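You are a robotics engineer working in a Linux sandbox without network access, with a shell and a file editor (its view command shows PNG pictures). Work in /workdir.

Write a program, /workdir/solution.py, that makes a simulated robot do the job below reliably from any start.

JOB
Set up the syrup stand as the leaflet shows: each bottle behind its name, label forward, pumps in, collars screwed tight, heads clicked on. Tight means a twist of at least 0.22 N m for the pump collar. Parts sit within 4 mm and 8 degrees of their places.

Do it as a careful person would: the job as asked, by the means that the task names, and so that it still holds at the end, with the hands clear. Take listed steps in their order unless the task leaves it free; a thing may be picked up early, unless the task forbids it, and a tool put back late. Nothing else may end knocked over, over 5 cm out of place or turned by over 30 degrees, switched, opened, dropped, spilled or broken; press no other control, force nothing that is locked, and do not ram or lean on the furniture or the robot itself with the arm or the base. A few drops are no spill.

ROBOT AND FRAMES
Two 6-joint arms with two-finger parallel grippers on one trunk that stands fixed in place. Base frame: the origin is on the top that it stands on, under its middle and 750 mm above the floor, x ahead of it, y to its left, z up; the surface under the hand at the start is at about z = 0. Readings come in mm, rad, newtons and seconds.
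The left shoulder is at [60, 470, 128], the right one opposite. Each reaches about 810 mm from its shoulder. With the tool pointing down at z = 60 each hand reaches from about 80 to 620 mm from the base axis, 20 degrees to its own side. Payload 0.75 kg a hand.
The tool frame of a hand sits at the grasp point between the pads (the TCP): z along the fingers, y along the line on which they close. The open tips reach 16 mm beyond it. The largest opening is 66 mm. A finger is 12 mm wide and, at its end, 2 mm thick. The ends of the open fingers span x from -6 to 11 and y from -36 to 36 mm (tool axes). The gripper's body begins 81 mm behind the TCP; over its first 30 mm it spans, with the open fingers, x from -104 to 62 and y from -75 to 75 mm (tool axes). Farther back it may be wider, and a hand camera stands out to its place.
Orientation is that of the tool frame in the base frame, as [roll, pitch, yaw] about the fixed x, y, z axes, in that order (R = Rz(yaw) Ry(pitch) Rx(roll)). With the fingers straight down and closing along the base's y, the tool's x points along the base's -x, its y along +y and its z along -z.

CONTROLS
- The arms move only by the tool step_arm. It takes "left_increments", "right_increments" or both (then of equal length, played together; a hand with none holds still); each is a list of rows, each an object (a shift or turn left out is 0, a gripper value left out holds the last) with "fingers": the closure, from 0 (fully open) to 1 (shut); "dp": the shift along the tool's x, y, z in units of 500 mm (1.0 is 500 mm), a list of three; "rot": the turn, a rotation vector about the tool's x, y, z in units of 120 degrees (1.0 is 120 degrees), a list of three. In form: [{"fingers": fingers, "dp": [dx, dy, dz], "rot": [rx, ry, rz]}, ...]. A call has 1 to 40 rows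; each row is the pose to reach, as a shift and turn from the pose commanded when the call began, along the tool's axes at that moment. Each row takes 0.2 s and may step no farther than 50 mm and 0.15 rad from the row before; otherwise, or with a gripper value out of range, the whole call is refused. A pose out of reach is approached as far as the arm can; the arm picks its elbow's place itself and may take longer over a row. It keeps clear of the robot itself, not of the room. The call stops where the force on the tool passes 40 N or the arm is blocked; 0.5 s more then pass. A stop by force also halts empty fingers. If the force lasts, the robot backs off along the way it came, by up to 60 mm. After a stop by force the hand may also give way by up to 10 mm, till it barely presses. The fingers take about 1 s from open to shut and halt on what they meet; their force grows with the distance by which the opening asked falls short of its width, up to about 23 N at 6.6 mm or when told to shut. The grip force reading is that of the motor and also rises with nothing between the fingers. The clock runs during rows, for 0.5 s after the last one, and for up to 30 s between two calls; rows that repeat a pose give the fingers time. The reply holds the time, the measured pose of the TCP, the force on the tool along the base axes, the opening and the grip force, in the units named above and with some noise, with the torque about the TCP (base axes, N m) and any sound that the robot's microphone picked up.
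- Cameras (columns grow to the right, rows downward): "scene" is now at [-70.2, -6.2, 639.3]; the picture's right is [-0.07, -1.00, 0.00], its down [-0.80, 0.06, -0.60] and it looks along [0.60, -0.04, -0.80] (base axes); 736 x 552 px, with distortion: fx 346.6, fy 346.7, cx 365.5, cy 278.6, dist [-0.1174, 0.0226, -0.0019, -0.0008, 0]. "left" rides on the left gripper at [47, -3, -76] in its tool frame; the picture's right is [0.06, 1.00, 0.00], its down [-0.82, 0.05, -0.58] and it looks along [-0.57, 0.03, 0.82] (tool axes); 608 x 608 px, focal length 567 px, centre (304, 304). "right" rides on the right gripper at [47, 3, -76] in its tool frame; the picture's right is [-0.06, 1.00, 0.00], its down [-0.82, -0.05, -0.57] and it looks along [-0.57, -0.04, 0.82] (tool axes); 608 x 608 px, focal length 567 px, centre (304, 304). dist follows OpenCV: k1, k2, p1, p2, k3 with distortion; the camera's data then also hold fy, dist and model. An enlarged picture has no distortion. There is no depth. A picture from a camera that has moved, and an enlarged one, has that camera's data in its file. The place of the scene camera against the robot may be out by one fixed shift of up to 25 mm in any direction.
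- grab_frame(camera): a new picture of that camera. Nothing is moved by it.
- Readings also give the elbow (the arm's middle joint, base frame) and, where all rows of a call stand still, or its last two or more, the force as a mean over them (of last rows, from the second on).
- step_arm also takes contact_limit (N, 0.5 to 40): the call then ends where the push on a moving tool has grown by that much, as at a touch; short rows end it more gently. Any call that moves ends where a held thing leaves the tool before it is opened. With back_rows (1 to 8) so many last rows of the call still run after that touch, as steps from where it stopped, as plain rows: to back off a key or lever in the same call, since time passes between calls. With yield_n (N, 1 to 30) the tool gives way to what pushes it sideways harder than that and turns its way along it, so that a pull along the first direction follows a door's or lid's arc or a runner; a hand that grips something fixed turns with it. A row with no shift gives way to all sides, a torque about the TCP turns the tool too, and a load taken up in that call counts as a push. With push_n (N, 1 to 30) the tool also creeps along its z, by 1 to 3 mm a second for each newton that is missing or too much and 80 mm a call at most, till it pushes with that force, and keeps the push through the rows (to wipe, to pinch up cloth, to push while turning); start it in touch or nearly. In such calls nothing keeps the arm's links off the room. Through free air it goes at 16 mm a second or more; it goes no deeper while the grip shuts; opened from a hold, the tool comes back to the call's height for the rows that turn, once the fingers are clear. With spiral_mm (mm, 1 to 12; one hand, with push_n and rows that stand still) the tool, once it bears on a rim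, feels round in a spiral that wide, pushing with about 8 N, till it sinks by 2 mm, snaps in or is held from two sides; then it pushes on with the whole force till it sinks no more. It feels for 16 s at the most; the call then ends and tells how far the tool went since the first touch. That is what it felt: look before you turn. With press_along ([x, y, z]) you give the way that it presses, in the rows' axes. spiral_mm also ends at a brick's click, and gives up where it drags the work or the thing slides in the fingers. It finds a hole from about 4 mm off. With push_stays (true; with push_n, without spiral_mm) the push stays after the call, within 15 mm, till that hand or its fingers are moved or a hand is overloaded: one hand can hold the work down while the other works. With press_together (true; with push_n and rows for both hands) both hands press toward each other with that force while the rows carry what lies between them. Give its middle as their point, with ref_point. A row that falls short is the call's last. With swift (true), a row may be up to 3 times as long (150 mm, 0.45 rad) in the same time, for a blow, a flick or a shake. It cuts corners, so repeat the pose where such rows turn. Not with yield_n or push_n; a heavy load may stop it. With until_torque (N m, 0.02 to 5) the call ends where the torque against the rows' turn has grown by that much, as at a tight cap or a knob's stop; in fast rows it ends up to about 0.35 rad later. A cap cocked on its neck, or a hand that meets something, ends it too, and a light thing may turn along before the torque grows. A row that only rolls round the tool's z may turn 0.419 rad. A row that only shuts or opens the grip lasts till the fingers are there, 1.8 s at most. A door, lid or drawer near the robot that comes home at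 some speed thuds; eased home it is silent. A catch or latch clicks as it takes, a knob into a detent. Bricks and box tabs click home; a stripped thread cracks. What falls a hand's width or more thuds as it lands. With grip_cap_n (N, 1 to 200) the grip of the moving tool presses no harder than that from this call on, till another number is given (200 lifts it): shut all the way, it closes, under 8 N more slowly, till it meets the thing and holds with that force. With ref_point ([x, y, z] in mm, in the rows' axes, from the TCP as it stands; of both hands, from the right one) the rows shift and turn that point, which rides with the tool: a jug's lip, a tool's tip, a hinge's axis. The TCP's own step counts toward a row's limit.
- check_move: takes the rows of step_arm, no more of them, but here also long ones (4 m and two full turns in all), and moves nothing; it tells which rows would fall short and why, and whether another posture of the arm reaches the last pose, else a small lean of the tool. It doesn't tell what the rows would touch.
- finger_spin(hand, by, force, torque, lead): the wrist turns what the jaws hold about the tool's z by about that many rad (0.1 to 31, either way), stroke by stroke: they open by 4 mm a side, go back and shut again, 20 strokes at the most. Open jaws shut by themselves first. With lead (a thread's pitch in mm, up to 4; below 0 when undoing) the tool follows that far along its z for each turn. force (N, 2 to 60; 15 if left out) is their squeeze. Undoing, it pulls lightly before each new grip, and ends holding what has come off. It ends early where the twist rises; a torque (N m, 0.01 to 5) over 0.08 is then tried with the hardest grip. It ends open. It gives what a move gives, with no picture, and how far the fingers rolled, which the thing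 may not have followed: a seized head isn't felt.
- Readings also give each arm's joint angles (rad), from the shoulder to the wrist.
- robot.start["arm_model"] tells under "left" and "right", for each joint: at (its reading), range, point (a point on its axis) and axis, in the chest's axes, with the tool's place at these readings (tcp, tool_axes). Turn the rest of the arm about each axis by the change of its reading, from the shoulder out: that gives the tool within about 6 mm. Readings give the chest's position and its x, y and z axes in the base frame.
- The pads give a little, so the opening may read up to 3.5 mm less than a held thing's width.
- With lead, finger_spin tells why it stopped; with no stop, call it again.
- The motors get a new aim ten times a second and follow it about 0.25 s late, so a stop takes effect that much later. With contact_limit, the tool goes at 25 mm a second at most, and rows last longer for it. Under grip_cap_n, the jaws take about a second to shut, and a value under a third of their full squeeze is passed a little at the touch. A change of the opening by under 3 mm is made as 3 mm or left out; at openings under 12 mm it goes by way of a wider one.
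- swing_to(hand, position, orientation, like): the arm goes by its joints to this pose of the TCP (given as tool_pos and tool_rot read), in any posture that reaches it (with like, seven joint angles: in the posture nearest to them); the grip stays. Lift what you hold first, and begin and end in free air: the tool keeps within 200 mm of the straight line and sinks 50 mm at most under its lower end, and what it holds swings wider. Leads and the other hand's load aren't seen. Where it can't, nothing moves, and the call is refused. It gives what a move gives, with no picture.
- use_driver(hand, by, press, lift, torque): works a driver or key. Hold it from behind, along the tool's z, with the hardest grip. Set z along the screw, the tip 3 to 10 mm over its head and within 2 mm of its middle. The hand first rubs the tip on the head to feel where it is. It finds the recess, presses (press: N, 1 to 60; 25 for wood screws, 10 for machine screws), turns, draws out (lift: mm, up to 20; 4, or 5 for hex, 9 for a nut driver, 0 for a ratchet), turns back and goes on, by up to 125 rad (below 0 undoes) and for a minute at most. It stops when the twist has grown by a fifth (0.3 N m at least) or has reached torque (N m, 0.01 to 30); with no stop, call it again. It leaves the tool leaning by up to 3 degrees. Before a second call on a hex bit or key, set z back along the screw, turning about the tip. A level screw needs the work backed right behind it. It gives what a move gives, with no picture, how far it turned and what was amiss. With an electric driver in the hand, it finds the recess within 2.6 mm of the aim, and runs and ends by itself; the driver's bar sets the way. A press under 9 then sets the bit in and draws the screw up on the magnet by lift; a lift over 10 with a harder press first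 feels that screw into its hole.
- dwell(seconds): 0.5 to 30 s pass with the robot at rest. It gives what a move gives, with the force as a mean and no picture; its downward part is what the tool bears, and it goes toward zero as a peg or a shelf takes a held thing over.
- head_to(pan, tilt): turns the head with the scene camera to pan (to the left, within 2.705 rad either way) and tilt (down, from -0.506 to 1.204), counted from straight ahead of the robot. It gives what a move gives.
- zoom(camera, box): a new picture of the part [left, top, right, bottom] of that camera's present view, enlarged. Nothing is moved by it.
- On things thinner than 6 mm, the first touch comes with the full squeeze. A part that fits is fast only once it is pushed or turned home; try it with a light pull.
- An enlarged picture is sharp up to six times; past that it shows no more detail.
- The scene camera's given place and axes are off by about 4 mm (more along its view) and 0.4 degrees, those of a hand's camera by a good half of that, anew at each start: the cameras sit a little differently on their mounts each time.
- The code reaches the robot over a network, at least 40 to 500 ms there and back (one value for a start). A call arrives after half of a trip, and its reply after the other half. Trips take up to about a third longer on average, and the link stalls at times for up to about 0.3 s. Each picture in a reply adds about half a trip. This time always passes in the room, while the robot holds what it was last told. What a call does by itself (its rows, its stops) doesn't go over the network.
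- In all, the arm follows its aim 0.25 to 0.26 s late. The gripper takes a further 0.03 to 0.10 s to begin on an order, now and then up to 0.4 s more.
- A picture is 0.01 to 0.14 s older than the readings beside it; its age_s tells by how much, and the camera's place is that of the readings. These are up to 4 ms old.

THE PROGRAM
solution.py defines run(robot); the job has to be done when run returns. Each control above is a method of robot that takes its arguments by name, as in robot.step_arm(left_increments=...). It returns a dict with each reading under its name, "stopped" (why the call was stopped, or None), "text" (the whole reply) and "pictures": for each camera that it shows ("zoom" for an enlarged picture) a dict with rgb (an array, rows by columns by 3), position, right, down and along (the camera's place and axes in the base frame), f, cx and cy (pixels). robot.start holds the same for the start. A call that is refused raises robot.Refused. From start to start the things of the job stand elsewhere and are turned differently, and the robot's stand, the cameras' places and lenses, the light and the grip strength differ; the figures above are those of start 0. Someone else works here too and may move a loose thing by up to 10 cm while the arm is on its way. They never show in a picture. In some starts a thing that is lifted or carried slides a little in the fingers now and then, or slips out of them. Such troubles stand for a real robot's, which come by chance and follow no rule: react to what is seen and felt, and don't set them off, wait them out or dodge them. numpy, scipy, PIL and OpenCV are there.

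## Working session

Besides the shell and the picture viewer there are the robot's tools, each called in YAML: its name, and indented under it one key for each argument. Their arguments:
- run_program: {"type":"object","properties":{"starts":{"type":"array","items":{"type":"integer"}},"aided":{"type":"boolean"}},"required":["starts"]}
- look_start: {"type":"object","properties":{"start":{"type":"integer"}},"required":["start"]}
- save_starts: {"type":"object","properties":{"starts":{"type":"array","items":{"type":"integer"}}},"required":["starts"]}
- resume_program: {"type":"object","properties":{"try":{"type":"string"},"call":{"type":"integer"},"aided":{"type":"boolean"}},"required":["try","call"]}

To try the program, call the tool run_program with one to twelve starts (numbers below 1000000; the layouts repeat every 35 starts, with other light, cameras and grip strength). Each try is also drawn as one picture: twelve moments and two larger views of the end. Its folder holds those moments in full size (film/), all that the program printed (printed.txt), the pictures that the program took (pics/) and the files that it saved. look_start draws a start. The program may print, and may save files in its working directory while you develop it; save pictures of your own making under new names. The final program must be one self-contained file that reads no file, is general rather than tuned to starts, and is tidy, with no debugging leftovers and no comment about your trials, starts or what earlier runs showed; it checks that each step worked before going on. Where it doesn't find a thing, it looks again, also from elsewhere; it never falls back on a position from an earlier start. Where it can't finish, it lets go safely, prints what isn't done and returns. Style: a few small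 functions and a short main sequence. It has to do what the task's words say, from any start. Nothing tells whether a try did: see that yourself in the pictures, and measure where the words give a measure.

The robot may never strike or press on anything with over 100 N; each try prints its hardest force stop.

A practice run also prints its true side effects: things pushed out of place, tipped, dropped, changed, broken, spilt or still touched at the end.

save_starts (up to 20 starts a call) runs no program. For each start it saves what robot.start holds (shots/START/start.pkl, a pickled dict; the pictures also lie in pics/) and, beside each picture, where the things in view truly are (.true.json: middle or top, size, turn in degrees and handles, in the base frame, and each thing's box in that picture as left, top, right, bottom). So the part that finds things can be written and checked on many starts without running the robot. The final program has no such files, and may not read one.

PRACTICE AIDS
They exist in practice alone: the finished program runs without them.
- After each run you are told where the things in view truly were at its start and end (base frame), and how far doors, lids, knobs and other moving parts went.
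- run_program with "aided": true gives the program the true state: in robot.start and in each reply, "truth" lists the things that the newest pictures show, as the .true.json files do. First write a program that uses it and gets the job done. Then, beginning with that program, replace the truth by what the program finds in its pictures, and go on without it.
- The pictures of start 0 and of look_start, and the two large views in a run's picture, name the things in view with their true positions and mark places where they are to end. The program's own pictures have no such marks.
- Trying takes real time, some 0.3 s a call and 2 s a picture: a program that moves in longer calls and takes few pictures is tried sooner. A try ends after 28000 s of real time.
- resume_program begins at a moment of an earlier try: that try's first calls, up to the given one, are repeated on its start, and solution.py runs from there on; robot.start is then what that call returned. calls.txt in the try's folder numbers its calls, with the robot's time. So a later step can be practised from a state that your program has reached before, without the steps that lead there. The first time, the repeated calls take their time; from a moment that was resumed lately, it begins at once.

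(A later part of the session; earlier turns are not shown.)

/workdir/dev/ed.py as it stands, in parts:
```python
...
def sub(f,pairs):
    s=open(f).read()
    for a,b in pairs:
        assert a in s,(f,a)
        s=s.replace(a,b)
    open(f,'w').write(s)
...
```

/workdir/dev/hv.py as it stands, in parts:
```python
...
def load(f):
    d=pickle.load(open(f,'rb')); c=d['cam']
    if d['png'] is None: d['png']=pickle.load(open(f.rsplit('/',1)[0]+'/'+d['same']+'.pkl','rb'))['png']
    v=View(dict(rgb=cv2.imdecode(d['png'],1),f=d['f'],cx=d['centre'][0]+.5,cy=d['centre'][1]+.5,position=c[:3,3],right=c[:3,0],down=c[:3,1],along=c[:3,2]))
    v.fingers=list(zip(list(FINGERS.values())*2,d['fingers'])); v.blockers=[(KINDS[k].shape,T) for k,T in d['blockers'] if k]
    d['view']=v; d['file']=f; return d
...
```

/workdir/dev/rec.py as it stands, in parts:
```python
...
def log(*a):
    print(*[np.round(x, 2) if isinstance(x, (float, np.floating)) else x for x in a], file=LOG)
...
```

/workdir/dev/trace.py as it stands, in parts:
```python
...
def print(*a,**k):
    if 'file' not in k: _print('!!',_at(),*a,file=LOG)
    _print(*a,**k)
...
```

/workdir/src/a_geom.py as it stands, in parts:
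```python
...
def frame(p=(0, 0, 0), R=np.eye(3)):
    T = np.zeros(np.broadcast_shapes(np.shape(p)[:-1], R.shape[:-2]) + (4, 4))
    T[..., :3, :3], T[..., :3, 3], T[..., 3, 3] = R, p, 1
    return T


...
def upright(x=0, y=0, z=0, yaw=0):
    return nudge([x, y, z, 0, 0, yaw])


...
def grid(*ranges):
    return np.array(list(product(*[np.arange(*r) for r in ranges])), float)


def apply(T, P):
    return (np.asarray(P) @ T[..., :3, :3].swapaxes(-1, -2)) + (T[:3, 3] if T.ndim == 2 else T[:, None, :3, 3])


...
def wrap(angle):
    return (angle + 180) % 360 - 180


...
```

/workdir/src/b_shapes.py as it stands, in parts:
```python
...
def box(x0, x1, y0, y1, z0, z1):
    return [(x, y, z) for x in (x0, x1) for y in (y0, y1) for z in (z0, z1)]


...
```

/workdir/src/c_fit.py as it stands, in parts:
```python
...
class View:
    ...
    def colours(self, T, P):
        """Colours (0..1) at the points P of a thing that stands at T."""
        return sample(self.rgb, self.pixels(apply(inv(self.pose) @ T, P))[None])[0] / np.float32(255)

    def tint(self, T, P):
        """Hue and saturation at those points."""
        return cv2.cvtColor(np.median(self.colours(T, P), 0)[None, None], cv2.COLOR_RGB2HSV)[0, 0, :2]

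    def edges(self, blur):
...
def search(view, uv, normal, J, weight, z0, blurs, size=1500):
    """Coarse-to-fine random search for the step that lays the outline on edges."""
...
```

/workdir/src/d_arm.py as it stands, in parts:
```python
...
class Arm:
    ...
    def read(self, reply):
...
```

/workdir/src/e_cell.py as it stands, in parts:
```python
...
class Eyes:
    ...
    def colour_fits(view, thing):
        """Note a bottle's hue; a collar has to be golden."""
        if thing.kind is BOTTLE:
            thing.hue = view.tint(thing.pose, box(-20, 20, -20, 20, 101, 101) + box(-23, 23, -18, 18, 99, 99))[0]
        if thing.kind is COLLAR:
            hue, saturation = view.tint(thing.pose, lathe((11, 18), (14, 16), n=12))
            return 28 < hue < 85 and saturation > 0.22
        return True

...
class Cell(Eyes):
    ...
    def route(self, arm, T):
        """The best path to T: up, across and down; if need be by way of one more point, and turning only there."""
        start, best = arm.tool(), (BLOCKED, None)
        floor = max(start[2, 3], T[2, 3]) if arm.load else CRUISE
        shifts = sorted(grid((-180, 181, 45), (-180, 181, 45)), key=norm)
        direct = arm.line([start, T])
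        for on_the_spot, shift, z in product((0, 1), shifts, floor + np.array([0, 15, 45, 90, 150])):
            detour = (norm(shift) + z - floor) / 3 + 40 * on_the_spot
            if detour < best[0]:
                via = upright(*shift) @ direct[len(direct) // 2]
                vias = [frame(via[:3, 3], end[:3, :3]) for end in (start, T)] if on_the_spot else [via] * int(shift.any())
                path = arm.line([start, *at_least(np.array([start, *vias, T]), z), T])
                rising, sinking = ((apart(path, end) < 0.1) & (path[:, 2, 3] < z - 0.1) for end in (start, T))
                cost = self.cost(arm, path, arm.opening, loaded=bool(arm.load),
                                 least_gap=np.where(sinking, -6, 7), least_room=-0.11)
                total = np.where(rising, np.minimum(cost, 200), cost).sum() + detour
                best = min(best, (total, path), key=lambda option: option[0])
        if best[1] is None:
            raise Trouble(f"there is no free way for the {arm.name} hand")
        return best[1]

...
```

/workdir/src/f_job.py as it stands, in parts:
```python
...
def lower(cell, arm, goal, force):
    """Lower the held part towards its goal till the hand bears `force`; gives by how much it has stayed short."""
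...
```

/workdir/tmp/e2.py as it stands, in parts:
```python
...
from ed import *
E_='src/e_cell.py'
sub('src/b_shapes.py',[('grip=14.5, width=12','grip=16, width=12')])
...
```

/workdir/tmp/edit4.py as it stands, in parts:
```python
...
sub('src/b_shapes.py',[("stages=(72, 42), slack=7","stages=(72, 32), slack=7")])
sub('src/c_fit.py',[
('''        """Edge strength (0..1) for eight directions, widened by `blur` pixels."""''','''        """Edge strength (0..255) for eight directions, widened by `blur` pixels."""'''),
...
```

```bash
cd /workdir; cat build.sh; cat dev/ed.py; cat tmp/summ.py; cat dev/hv.py; ls tmp | head -80; df -h . | tail -1; free -g; nproc
```

```text
#!/bin/bash
cd /workdir
if [ "$1" = final ]; then cat src/*.py > solution.py; else cat src/*.py dev/rec.py dev/trace.py > solution.py; fi
python3 -m py_compile solution.py && wc -l solution.py
import re
def sub(f,pairs):
    s=open(f).read()
    for a,b in pairs:
        assert a in s,(f,a)
        s=s.replace(a,b)
    open(f,'w').write(s)
def between(f,a,b,new):
    s=open(f).read(); i=s.index(a); j=s.index(b,i) if b else len(s); open(f,'w').write(s[:i]+new+s[j:])
import glob,re,sys
for d in sorted(sum((glob.glob(a) for a in sys.argv[1:]),[])):
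    try: L=open(d+'/log.txt').read().split('\n')
    except: continue
    out=[];picked=False;rolls=[];tw=[];snaps=0;heard=[]
    for l in L+['== x x end 0']:
        if l.startswith('=='):
            if rolls:
                k=max(i for i,r in enumerate(rolls) if abs(r[0]-0.06)<1e-6) if any(abs(r[0]-0.06)<1e-6 for r in rolls) else 0
                tw.append('%.2f-%.2f/%d'%(rolls[-1][1],rolls[k][1],sum(r[0]>2 for r in rolls))); rolls=[]
            step=l.split()[3:5]; picked=False
            if step[1] in('in','on'): out.append(' '+step[0][0]+':')
        elif 'PICKED' in l: picked=True
        elif 'PICK ' in l: picked=False
        elif ' roll ' in l:
            m=re.search(r'roll \S+/(\S+) twist (\S+)',l); rolls.append((float(m.group(1)),float(m.group(2))))
        elif 'creep' in l and picked:
            m=re.search(r'off \[\s*(\S+)\s+(\S+)\s+(\S+)\s*\]',l); out.append('%.0f,'%(float(m.group(3))-4))
        elif l.startswith('!!'): out.append('!'+l.split('again:')[-1][:26]+'!')
        if 'heard:' in l: heard.append(re.search(r'heard: (\w+)',l).group(1))
    print(d[5:],''.join(out).replace(', ',' '),'\n      twist',' '.join(tw),'heard',' '.join(heard))
import glob,pickle,sys,time
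for f in ('a_geom','b_shapes','c_fit'): exec(open(f'src/{f}.py').read())
exec(open('dev/rec.py').read().replace("open('log.txt', 'w', buffering=1)","sys.stdout").replace("open('moves.txt', 'w', buffering=1)","None").replace("open('truth.txt', 'w', buffering=1)","None"))
KINDS={k.name:k for k in (STAND,RACK,LEAFLET,BOTTLE,PUMP,COLLAR,HEAD,ARM_BASE,MAST)}
def load(f):
    d=pickle.load(open(f,'rb')); c=d['cam']
    if d['png'] is None: d['png']=pickle.load(open(f.rsplit('/',1)[0]+'/'+d['same']+'.pkl','rb'))['png']
    v=View(dict(rgb=cv2.imdecode(d['png'],1),f=d['f'],cx=d['centre'][0]+.5,cy=d['centre'][1]+.5,position=c[:3,3],right=c[:3,0],down=c[:3,1],along=c[:3,2]))
    v.fingers=list(zip(list(FINGERS.values())*2,d['fingers'])); v.blockers=[(KINDS[k].shape,T) for k,T in d['blockers'] if k]
    d['view']=v; d['file']=f; return d
def loc(d,prior,sig,axes=None,kind=None):
    kind=kind or KINDS[d['file'].split('_')[-1][:-4]]; view=d['view']; pivot=prior@upright(z=kind.grip)
    if axes is not None: pivot[:3,:3]=axes[:3,:3]
    if len(kind.yaws)==1: sig=(*sig[:5],0.01)
    moved=lambda x: pivot@nudge(x)@inv(pivot)@prior
    x,_,s=fit(kind.shape,view,lambda x:inv(view.pose)@moved(x),np.zeros(6),spread_of(sig))
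    return moved(x),s
a.png
aim.py
b.png
bot.py
bot2.py
c1.py
c2.py
c3.py
c4.py
cands.pkl
cat.py
chk.py
cm.py
cm2.py
crop.py
e1.py
e2.py
edit1.py
edit2.py
edit3.py
edit4.py
f1.py
findtest.py
g.py
g2.py
gstat.py
h.py
hard.py
hd.py
hue.png
hue.py
hue2.py
kp.py
lab.py
lab2.py
leaf.pkl
m0.png
m18.png
m27.png
m9.png
mont.py
moves.py
p1.py
p2.py
p3.py
p4.py
p_a.txt
p_b.txt
pa.txt
patches.pkl
pb.txt
r187.py
s1.py
s2.py
s3.py
s4.py
s5.py
s6.py
s7.py
s8.py
spin.py
state.txt
summ.py
tau.py
tau2.py
tunehead.py
v1.py
v2.py
world.pkl
x_drop.py
x_slip.py
x_spiral.py
x_turn.py
ystat.py
ztest.py
/dev/vda        252G   11G   71G  14% /
               total        used        free      shared  buff/cache   available
Mem:               3           0           2           0           1           3
Swap:              0           0           0
2
```

View /workdir/tmp/hue.png

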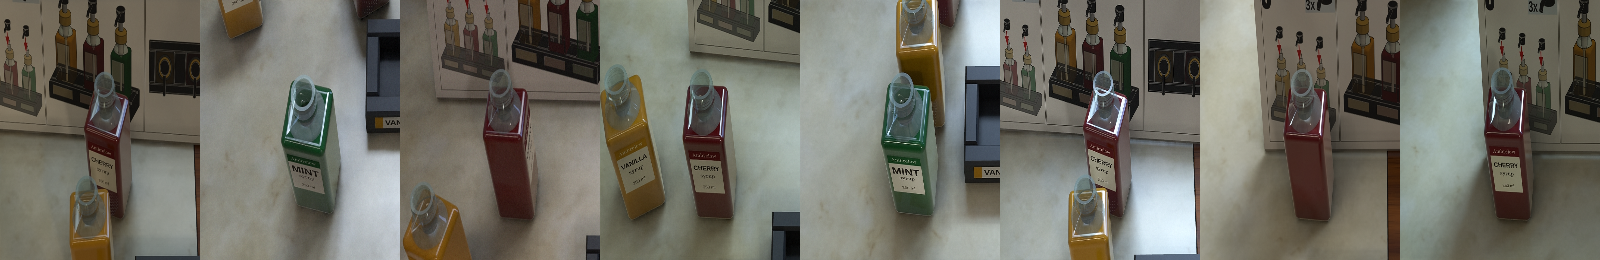

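```bash
cd /workdir; cat tmp/hue.py; echo ------; cat tmp/hue2.py; cat dev/rec.py | head -70
```

```text
exec(open('dev/hv.py').read())
import re,collections
np.set_printoptions(suppress=True,precision=2,linewidth=200)
R=collections.defaultdict(list)
P=box(-20, 20, -20, 20, 101, 101) + box(-23, 23, -18, 18, 99, 99)
for dd in sorted(glob.glob('runs/029*')+glob.glob('runs/033*')+glob.glob('runs/035*')):
    m=re.search(r'slots \[(.*?)\]',open(dd+'/log.txt').read())
    if not m: continue
    hues=np.array(eval(m.group(1)))
    for f in sorted(glob.glob(dd+'/o*bottle.pkl')):
        x=pickle.load(open(f,'rb'))
        if x['who']!='read_faces': continue
        d=load(f); h,s=d['view'].tint(d['pose'],P); ok=x['true'] is not None and norm(x['true']['err'])<8
        R['S' if x['scene'] else 'H',ok].append((np.abs(wrap(hues-h)).min(),s,x['sup']))
for k,v in sorted(R.items()):
    a=np.array(v); print(k,len(a))
    if k[1]: print('  dhue',np.percentile(a[:,0],[50,90,98,100]),'sat',np.percentile(a[:,1],[0,2,10,50]),'sup',np.percentile(a[:,2],[0,2,10,50]))
    else: print(a.T)
------
exec(open('dev/hv.py').read())
import re
P=box(-20, 20, -20, 20, 101, 101) + box(-23, 23, -18, 18, 99, 99); ims=[]
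for dd in sorted(glob.glob('runs/029*')+glob.glob('runs/033*')+glob.glob('runs/035*')):
    m=re.search(r'slots \[(.*?)\]',open(dd+'/log.txt').read())
    if not m: continue
    hues=np.array(eval(m.group(1)))
    for f in sorted(glob.glob(dd+'/o*bottle.pkl')):
        x=pickle.load(open(f,'rb'))
        if x['who']!='read_faces' or not x['scene'] or norm(x['true']['err'])>8: continue
        d=load(f); h,s=d['view'].tint(d['pose'],P)
        if s<0.25 or np.abs(wrap(hues-h)).min()>22: print(f,x['true']['name'],round(h),round(s,2),hues); ims.append(cv2.resize(d['view'].rgb,(200,260)))
cv2.imwrite('tmp/hue.png',np.hstack(ims[:8])[...,::-1])


import pickle, time, re
np.set_printoptions(suppress=True, linewidth=200, precision=2)
LOG = open('log.txt', 'w', buffering=1)
CALLS = open('moves.txt', 'w', buffering=1)
TRUTH = open('truth.txt', 'w', buffering=1)
def log(*a):
    print(*[np.round(x, 2) if isinstance(x, (float, np.floating)) else x for x in a], file=LOG)
class Rec:
    """dev: records all calls"""
    def __init__(s, robot):
        s.robot, s.start, s.Refused = robot, robot.start, robot.Refused
        s.last = None; s.n = 0; s.clock = 0; s.truth = robot.start.get('truth')
    def __getattr__(s, name):
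        def call(**kw):
            s.n += 1
            r = getattr(s.robot, name)(**kw)
            s.last = r; s.clock = r.get('clock', s.clock)
            if r.get('truth') and r.get('pictures'):
                s.truth = r['truth']
                print(s.n, name, s.clock, repr(s.truth), file=TRUTH)
            if 'left_tool_pos' in r:
                for h in ('left','right'):
                    if h+'_increments' in kw: print(s.n,name,h,len(kw[h+'_increments']),r[h+'_tool_pos'],r[h+'_ft_force'],r[h+'_moment'],r[h+'_opening'],r[h+'_gripper_force'],r['stopped'] or '',file=CALLS)
            extra = [l for l in r['text'].split('\n') if l and not l.startswith(('left_', 'right_', 'chest', 'head pan', 'clock', 'left joints', 'right joints', 'stops so far', 'taken', 'truth')) and 'of its own' not in l]
            if extra and name != 'check_move': log('      [%d %s t=%.0f]' % (s.n, name, s.clock), ' | '.join(extra).replace('the force on the tool changed by as much as was asked','CONTACT').split('; the commanded')[0][:160], 'SNAP' if 'snap' in r['text'] else '', re.findall('heard.*', r['text']) or '')
            return r
        return call
def overlay(v, items, s=1.5, im=None):
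    if im is None: im = cv2.resize((255*(v.rgb/255.)**.6).astype(np.uint8), None, fx=s, fy=s, interpolation=cv2.INTER_CUBIC)
    for n, (shape, M) in enumerate(items):
        Q = apply(M, shape.points[shape.outline(inv(M)[:3, 3])])
        for a, b in v.pixels(Q[v.shows(Q)]):
            cv2.circle(im, (int(round(((a+.5)*s-.5)*16)), int(round(((b+.5)*s-.5)*16))), 10, [(255,255,0),(0,255,255),(255,0,255)][n % 3], -1, cv2.LINE_AA, 4)
    return im
```

```bash
cd /workdir; cat > tmp/hue3.py <<'E'
exec(open('dev/hv.py').read())
import re,collections
np.set_printoptions(suppress=True,precision=2,linewidth=200)
R=collections.defaultdict(list)
P0=box(-20, 20, -20, 20, 101, 101) + box(-23, 23, -18, 18, 99, 99)
ringpts=lambda r,z:[apply(upright(yaw=a),[r,y,z]) for a in range(0,360,90) for y in range(-16,17,4)]
def vivid(view,T,P,frac):
    c=view.colours(T,np.array(P)); hsv=cv2.cvtColor(c[None],cv2.COLOR_RGB2HSV)[0]
    k=np.argsort(-hsv[:,1])[:int(len(c)*frac)]
    return cv2.cvtColor(np.median(c[k], 0)[None, None], cv2.COLOR_RGB2HSV)[0, 0, :2]
V={'old':lambda v,T:v.tint(T,P0),
 'mid':lambda v,T:v.tint(T,grid((-8,9,8),(-8,9,8),(20,76,8))),
 'r97':lambda v,T:v.tint(T,ringpts(24,97)),
 'r97v':lambda v,T:vivid(v,T,ringpts(24,97),.5),
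 'r100v':lambda v,T:vivid(v,T,ringpts(23,101),.5),
 'oldv':lambda v,T:vivid(v,T,P0,.5),
 'allv':lambda v,T:vivid(v,T,grid((-20,21,5),(-20,21,5),(20,101,10)),.4),
 }
for dd in sorted(glob.glob('runs/029*')+glob.glob('runs/033*')+glob.glob('runs/035*')):
    m=re.search(r'slots \[(.*?)\]',open(dd+'/log.txt').read())
    if not m: continue
    hues=np.array(eval(m.group(1)))
    for f in sorted(glob.glob(dd+'/o*bottle.pkl')):
        x=pickle.load(open(f,'rb'))
        if x['who']!='read_faces' or x['true'] is None or norm(x['true']['err'])>8: continue
        d=load(f); nm=x['true']['name'].lower(); i=[k for k,n in enumerate(('vanilla','cherry','mint')) if n in nm]
        for k,fn in V.items():
            h,s=fn(d['view'],d['pose']); e=np.abs(wrap(hues-h))
            want=np.abs(wrap(hues-{0:42,1:355,2:140}[i[0]])).argmin()
            R[k,'S' if x['scene'] else 'H'].append((e[want],s,np.delete(e,want).min()-e[want]))
for k,v in sorted(R.items()):
    a=np.array(v); print(k,len(a),'dhue',np.percentile(a[:,0],[50,90,98,100]),'sat',np.percentile(a[:,1],[0,2,10,50]),'margin',np.percentile(a[:,2],[0,2,10,50]))
E
python3 tmp/hue3.py
```

```text
('allv', 'H') 29 dhue [ 2.74  7.97 15.91 19.  ] sat [0.31 0.38 0.45 0.7 ] margin [19.57 20.68 28.04 34.  ]
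('allv', 'S') 186 dhue [ 2.11  9.84 13.71 14.61] sat [0.35 0.42 0.5  0.71] margin [ 9.   20.6  28.52 35.38]
('mid', 'H') 29 dhue [  4.78  75.8  102.96 120.  ] sat [0.04 0.05 0.14 0.45] margin [-111.    -97.56  -64.67   31.27]
('mid', 'S') 186 dhue [ 7.08 26.84 38.3  49.8 ] sat [0.15 0.18 0.24 0.42] margin [-39.   -37.    -9.18  31.12]
('old', 'H') 29 dhue [ 3.67 15.32 25.61 32.27] sat [0.31 0.36 0.49 0.61] margin [28.55 29.11 33.   36.  ]
('old', 'S') 186 dhue [  3.48  13.65  23.   130.5 ] sat [0.1  0.16 0.39 0.6 ] margin [-20.    26.78  32.39  37.  ]
('oldv', 'H') 29 dhue [ 1.87  6.4  13.12 21.  ] sat [0.46 0.51 0.57 0.7 ] margin [27.75 28.29 32.01 35.27]
('oldv', 'S') 186 dhue [ 3.04 12.73 22.03 26.08] sat [0.46 0.49 0.56 0.69] margin [25.09 28.9  31.28 37.  ]
('r100v', 'H') 29 dhue [ 1.64 12.13 26.85 32.31] sat [0.44 0.44 0.52 0.69] margin [30.29 30.37 30.79 35.  ]
('r100v', 'S') 186 dhue [ 1.84 18.16 27.29 32.23] sat [0.45 0.48 0.52 0.63] margin [29.12 31.   33.   37.  ]
('r97', 'H') 29 dhue [ 4.96 13.44 21.71 25.24] sat [0.26 0.28 0.34 0.48] margin [12.31 14.   16.43 34.  ]
('r97', 'S') 186 dhue [ 5.07 22.62 42.94 51.9 ] sat [0.13 0.19 0.25 0.42] margin [-24.79  -4.42  18.4   34.8 ]
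('r97v', 'H') 29 dhue [ 2.92  6.78 15.9  20.5 ] sat [0.37 0.38 0.4  0.68] margin [13.43 16.89 23.82 34.  ]
('r97v', 'S') 186 dhue [ 3.4  13.28 20.62 26.07] sat [0.27 0.38 0.48 0.63] margin [11.53 21.81 28.27 36.  ]
```

```bash
cd /workdir; cat > tmp/edit5.py <<'E'
exec(open('dev/ed.py').read())
sub('src/c_fit.py',[('''    def tint(self, T, P):
        """Hue and saturation at those points."""
        return cv2.cvtColor(np.median(self.colours(T, P), 0)[None, None], cv2.COLOR_RGB2HSV)[0, 0, :2]
''','''    def tint(self, T, P, skip=0):
        """Hue and saturation at those points; the `skip` palest, which may be glare, are left out."""
        colours = sorted(self.colours(T, P), key=lambda rgb: rgb.min() / (rgb.max() + 0.01), reverse=True)
        return cv2.cvtColor(np.median(colours[skip:], 0)[None, None], cv2.COLOR_RGB2HSV)[0, 0, :2]
''')])
sub('src/e_cell.py',[('box(-23, 23, -18, 18, 99, 99))[0]','box(-23, 23, -18, 18, 99, 99), 8)[0]'),
('''                vias = [frame(via[:3, 3], end[:3, :3]) for end in (start, T)] if on_the_spot else [via] * int(shift.any())
''','''                turning = [frame(via[:3, 3], end[:3, :3]) for end in (start, T)]
                vias = turning if on_the_spot else [via] if shift.any() else []
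''')])
E
python3 tmp/edit5.py; awk 'length>120{print FILENAME": "FNR}' src/*.py; sed -i "s/V={'old':lambda v,T:v.tint(T,P0),/V={'new':lambda v,T:v.tint(T,P0,8)};W={/" tmp/hue3.py; python3 tmp/hue3.py; ./build.sh; sed -n 70,200p dev/rec.py; cat dev/trace.py
```

```text
('new', 'H') 29 dhue [ 1.87  6.4  13.12 21.  ] sat [0.46 0.51 0.57 0.7 ] margin [27.75 28.29 32.01 35.27]
('new', 'S') 186 dhue [ 3.04 12.73 22.03 26.08] sat [0.46 0.49 0.56 0.69] margin [25.09 28.9  31.28 37.  ]
1401 solution.py


import traceback
_ROBOT=[None]; _N=[0]; PROBE=False; DATA=True; _KINDS=[STAND,RACK,LEAFLET,BOTTLE,PUMP,COLLAR,HEAD,ARM_BASE,MAST]
def _p(T): return '(%.1f %.1f %.1f yaw %.0f lean %.1f)'%(*T[:3,3],yaw_of(T),lean_of(T))
def _t(T): return '(%.1f %.1f %.1f yaw %.0f tilt %.0f)'%(*T[:3,3],yaw_of(T@DOWN),lean_of(T@DOWN))
def _at(): return '#%d t%.0f'%(_ROBOT[0].n,_ROBOT[0].clock)
def _wrap(owner,name,after=None,before=None):
    f=owner[name] if isinstance(owner,dict) else getattr(owner,name)
    def g(*a,**k):
        st=before(*a,**k) if before else None
        r=f(*a,**k)
        if after: after(r,st,*a,**k)
        return r
    if isinstance(owner,dict): owner[name]=g
    else: setattr(owner,name,g)
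def _true(thing,pose):
    tr=_ROBOT[0].truth
    if not tr or _OFF[0] is None: return None
    if isinstance(tr,dict): tr=tr.get('things',[])
    n={'bottle':'syrup','pump':'dip pump','collar':'collar','head':'pump head','stand':'syrup stand','rack':'rack'}.get(thing.kind.name,'?')
    c=apply(pose,{'bottle':(0,0,66),'pump':(0,0,-42),'collar':(0,0,9.5),'head':(16.5,0,10)}.get(thing.kind.name,(0,0,17)))-_OFF[0]
    tr=[t for t in tr if t['name'].endswith(n) and 'centre' in t]
    if not tr: return None
    t=min(tr,key=lambda t:norm(t['centre']-c))
    return dict(t,err=(c-t['centre']),dyaw=wrap(yaw_of(pose)-t['yaw']+90),off=_OFF[0])
_OFF=[None]
def _loc(r,st,cell,view,thing,sig,*a):
    fr=sys._getframe(2); names=[]
    while fr and len(names)<4:
        if fr.f_code.co_name not in ('g','<genexpr>','refit'): names.append(fr.f_code.co_name)
        fr=fr.f_back
    who=names[0]
    if who in ('find','find_parts'): return
    D=inv(thing.pose)@r[0]; scene=view.pose[2,3]>500; t=_true(thing,r[0])
    _N[0]+=1; tag='o%03d_%s'%(_N[0],thing.kind.name)
    if DATA: pickle.dump(dict(png=cv2.imencode('.png',view.rgb)[1] if getattr(view,'tag',None) is None else None,same=getattr(view,'tag',None),f=view.f,centre=view.centre,cam=view.pose,fingers=[T for _,T in view.fingers],blockers=[(next((k.name for k in _KINDS if k.shape is s),None),T) for s,T in view.blockers],prior=thing.pose,pose=r[0],sig=sig,who=who,scene=scene,axes=a[0] if a else None,true=t,sup=r[1]),open(tag+'.pkl','wb'))
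    if getattr(view,'tag',None) is None: view.tag=tag
    log('   ',_at(),who,'S' if scene else 'H',tag,_p(r[0]),'moved',(r[0]-thing.pose)[:3,3].round(1),np.degrees(rotvec(D)).round(1),'sup %.2f'%r[1],t and 'ERR %s yaw %.0f TILT %s'%(t['err'].round(1),t['dyaw'] if len(thing.kind.yaws)>1 else 0,t.get('tilt')) or '')
_wrap(Eyes,'locate',_loc)
def _off(r,st,c):
    y=min((-30,-80,-130),key=lambda y:abs(y-c.stand.pose[1,3])); _OFF[0]=np.r_[c.stand.pose[:2,3]-(263,y),0]; log('OFF',_OFF[0])
_wrap(Eyes,'find_furniture',_off)
_wrap(Eyes,'track',lambda r,st,c,t:r and log('   SHIFTED',t.kind.name,_p(t.pose)))
_wrap(Eyes,'find',lambda r,st,c,kind,*a:log(_at(),'FOUND',kind.name,[(_p(t.pose),round(float(t.quality),2),round(t.hue)) for t in r]))
_wrap(Eyes,'read_faces',lambda r,st,c,v,b:log('   faces',{k:round(float(x),2) for k,x in b.faces.items()}))
_wrap(Eyes,'find_furniture',lambda r,st,c:log('slots',[round(s.hue) for s in c.slots],'stand',_p(c.stand.pose),'sunk',c.sunk))
_wrap(Cell,'travel',lambda r,st,c,arm,T:log('  ',_at(),'travel',arm.name,_t(T)))
_wrap(Cell,'halfway',lambda r,st,c,t,g:log('   halfway',r[0],r[1] is not None and _p(r[1])))
_wrap(Cell,'calibrate',lambda r,st,c,arm:log('CAL',arm.name,arm.error))
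_G=globals()
_wrap(_G,'fit',lambda r,st,shape,view,f,x0,*a,**k:len(x0)==18 and log('    cal sup %.2f'%r[2],r[0][:6],r[0][12:15]))
_wrap(_G,'pick',lambda arm,st,c,t,g:log('  ',_at(),'PICKED',t.kind.name,arm.name,'open',arm.opening,'grip pt',apply(arm.held,[0,0,t.kind.grip]).round(1)),lambda c,t,g:log('  ',_at(),'PICK',t.kind.name,_p(t.pose),'cost %.0f'%c.plan(t,t.pose,g)[0]))
_B=[]
_wrap(Arm,'play',lambda r,st,arm,*a,**k:_B.append((arm.tool()[:3,3],arm.bears)))
_wrap(Arm,'creep',lambda r,st,arm,T,*a:log('    ',_at(),'creep',len(_B),'SNAP' if r else '','off',(arm.tool()-T)[:3,3].round(1),'z/F',' '.join('%.1f/%.0f'%(p[2]-T[2,3],b) for p,b in _B[-9:]),'lat',' '.join('%.1f'%norm((p-T[:3,3])[:2]) for p,b in _B[-5:])),lambda *a:_B.clear())
_wrap(Arm,'settle',lambda r,st,arm,T,*a:log('    ',_at(),'settle',_ROBOT[0].n-st,(arm.tool()-T)[:3,3].round(1)),lambda *a:_ROBOT[0].n)
_wrap(Arm,'roll',lambda r,st,arm,by,**k:log('    ',_at(),'roll %.2f/%.2f twist %.2f z %.1f'%(arm.q[5]-st,by,arm.twist,arm.tool()[2,3])),lambda arm,*a,**k:arm.q[5])
def _state(c):
    ix=c.things.index
    return dict(arms=[(a.shoulder,a.error,a.spread,a.way,a.mount,a.friction) for a in c.arms],things=[(t.kind.name,t.pose,t.quality,t.hue,t.faces) for t in c.things],
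        slots=[(s.y,s.hue,[ix(t) for t in s.parts],s.done) for s in c.slots],sunk=c.sunk,stand=ix(c.stand),rack=ix(c.rack),off=_OFF[0],scene=(c.scene.f,c.scene.centre,c.scene.pose,c.scene.rgb.shape))
def _step(k):
    def before(c,slot):
        log('==',_at(),k,slot.y); pickle.dump(_state(c),open('state%04d.pkl'%_ROBOT[0].n,'wb'))
    def after(r,st,c,slot):
        if PROBE: c.locate(c.close_up(slot.parts[-1]),slot.parts[-1],(2,2,3,FIXED,FIXED,6))
    _wrap(STEPS,k,after,before)
for _k in STEPS: _step(_k)
_print=print
def print(*a,**k):
    if 'file' not in k: _print('!!',_at(),*a,file=LOG)
    _print(*a,**k)
_wrap(_G,'gauge',lambda r,st,c,arm:PROBE and arm.load.kind is PUMP and c.locate(c.close_up(arm.load),arm.load,(2,2,2,1.5,1.5,1)))
import sys
_run=run
def run(robot):
    _ROBOT[0]=Rec(robot)
    try: _run(_ROBOT[0])
    except Exception as e:
        log(traceback.format_exc()); print('CRASH',repr(e)[:200])
    log('END',_at())
```

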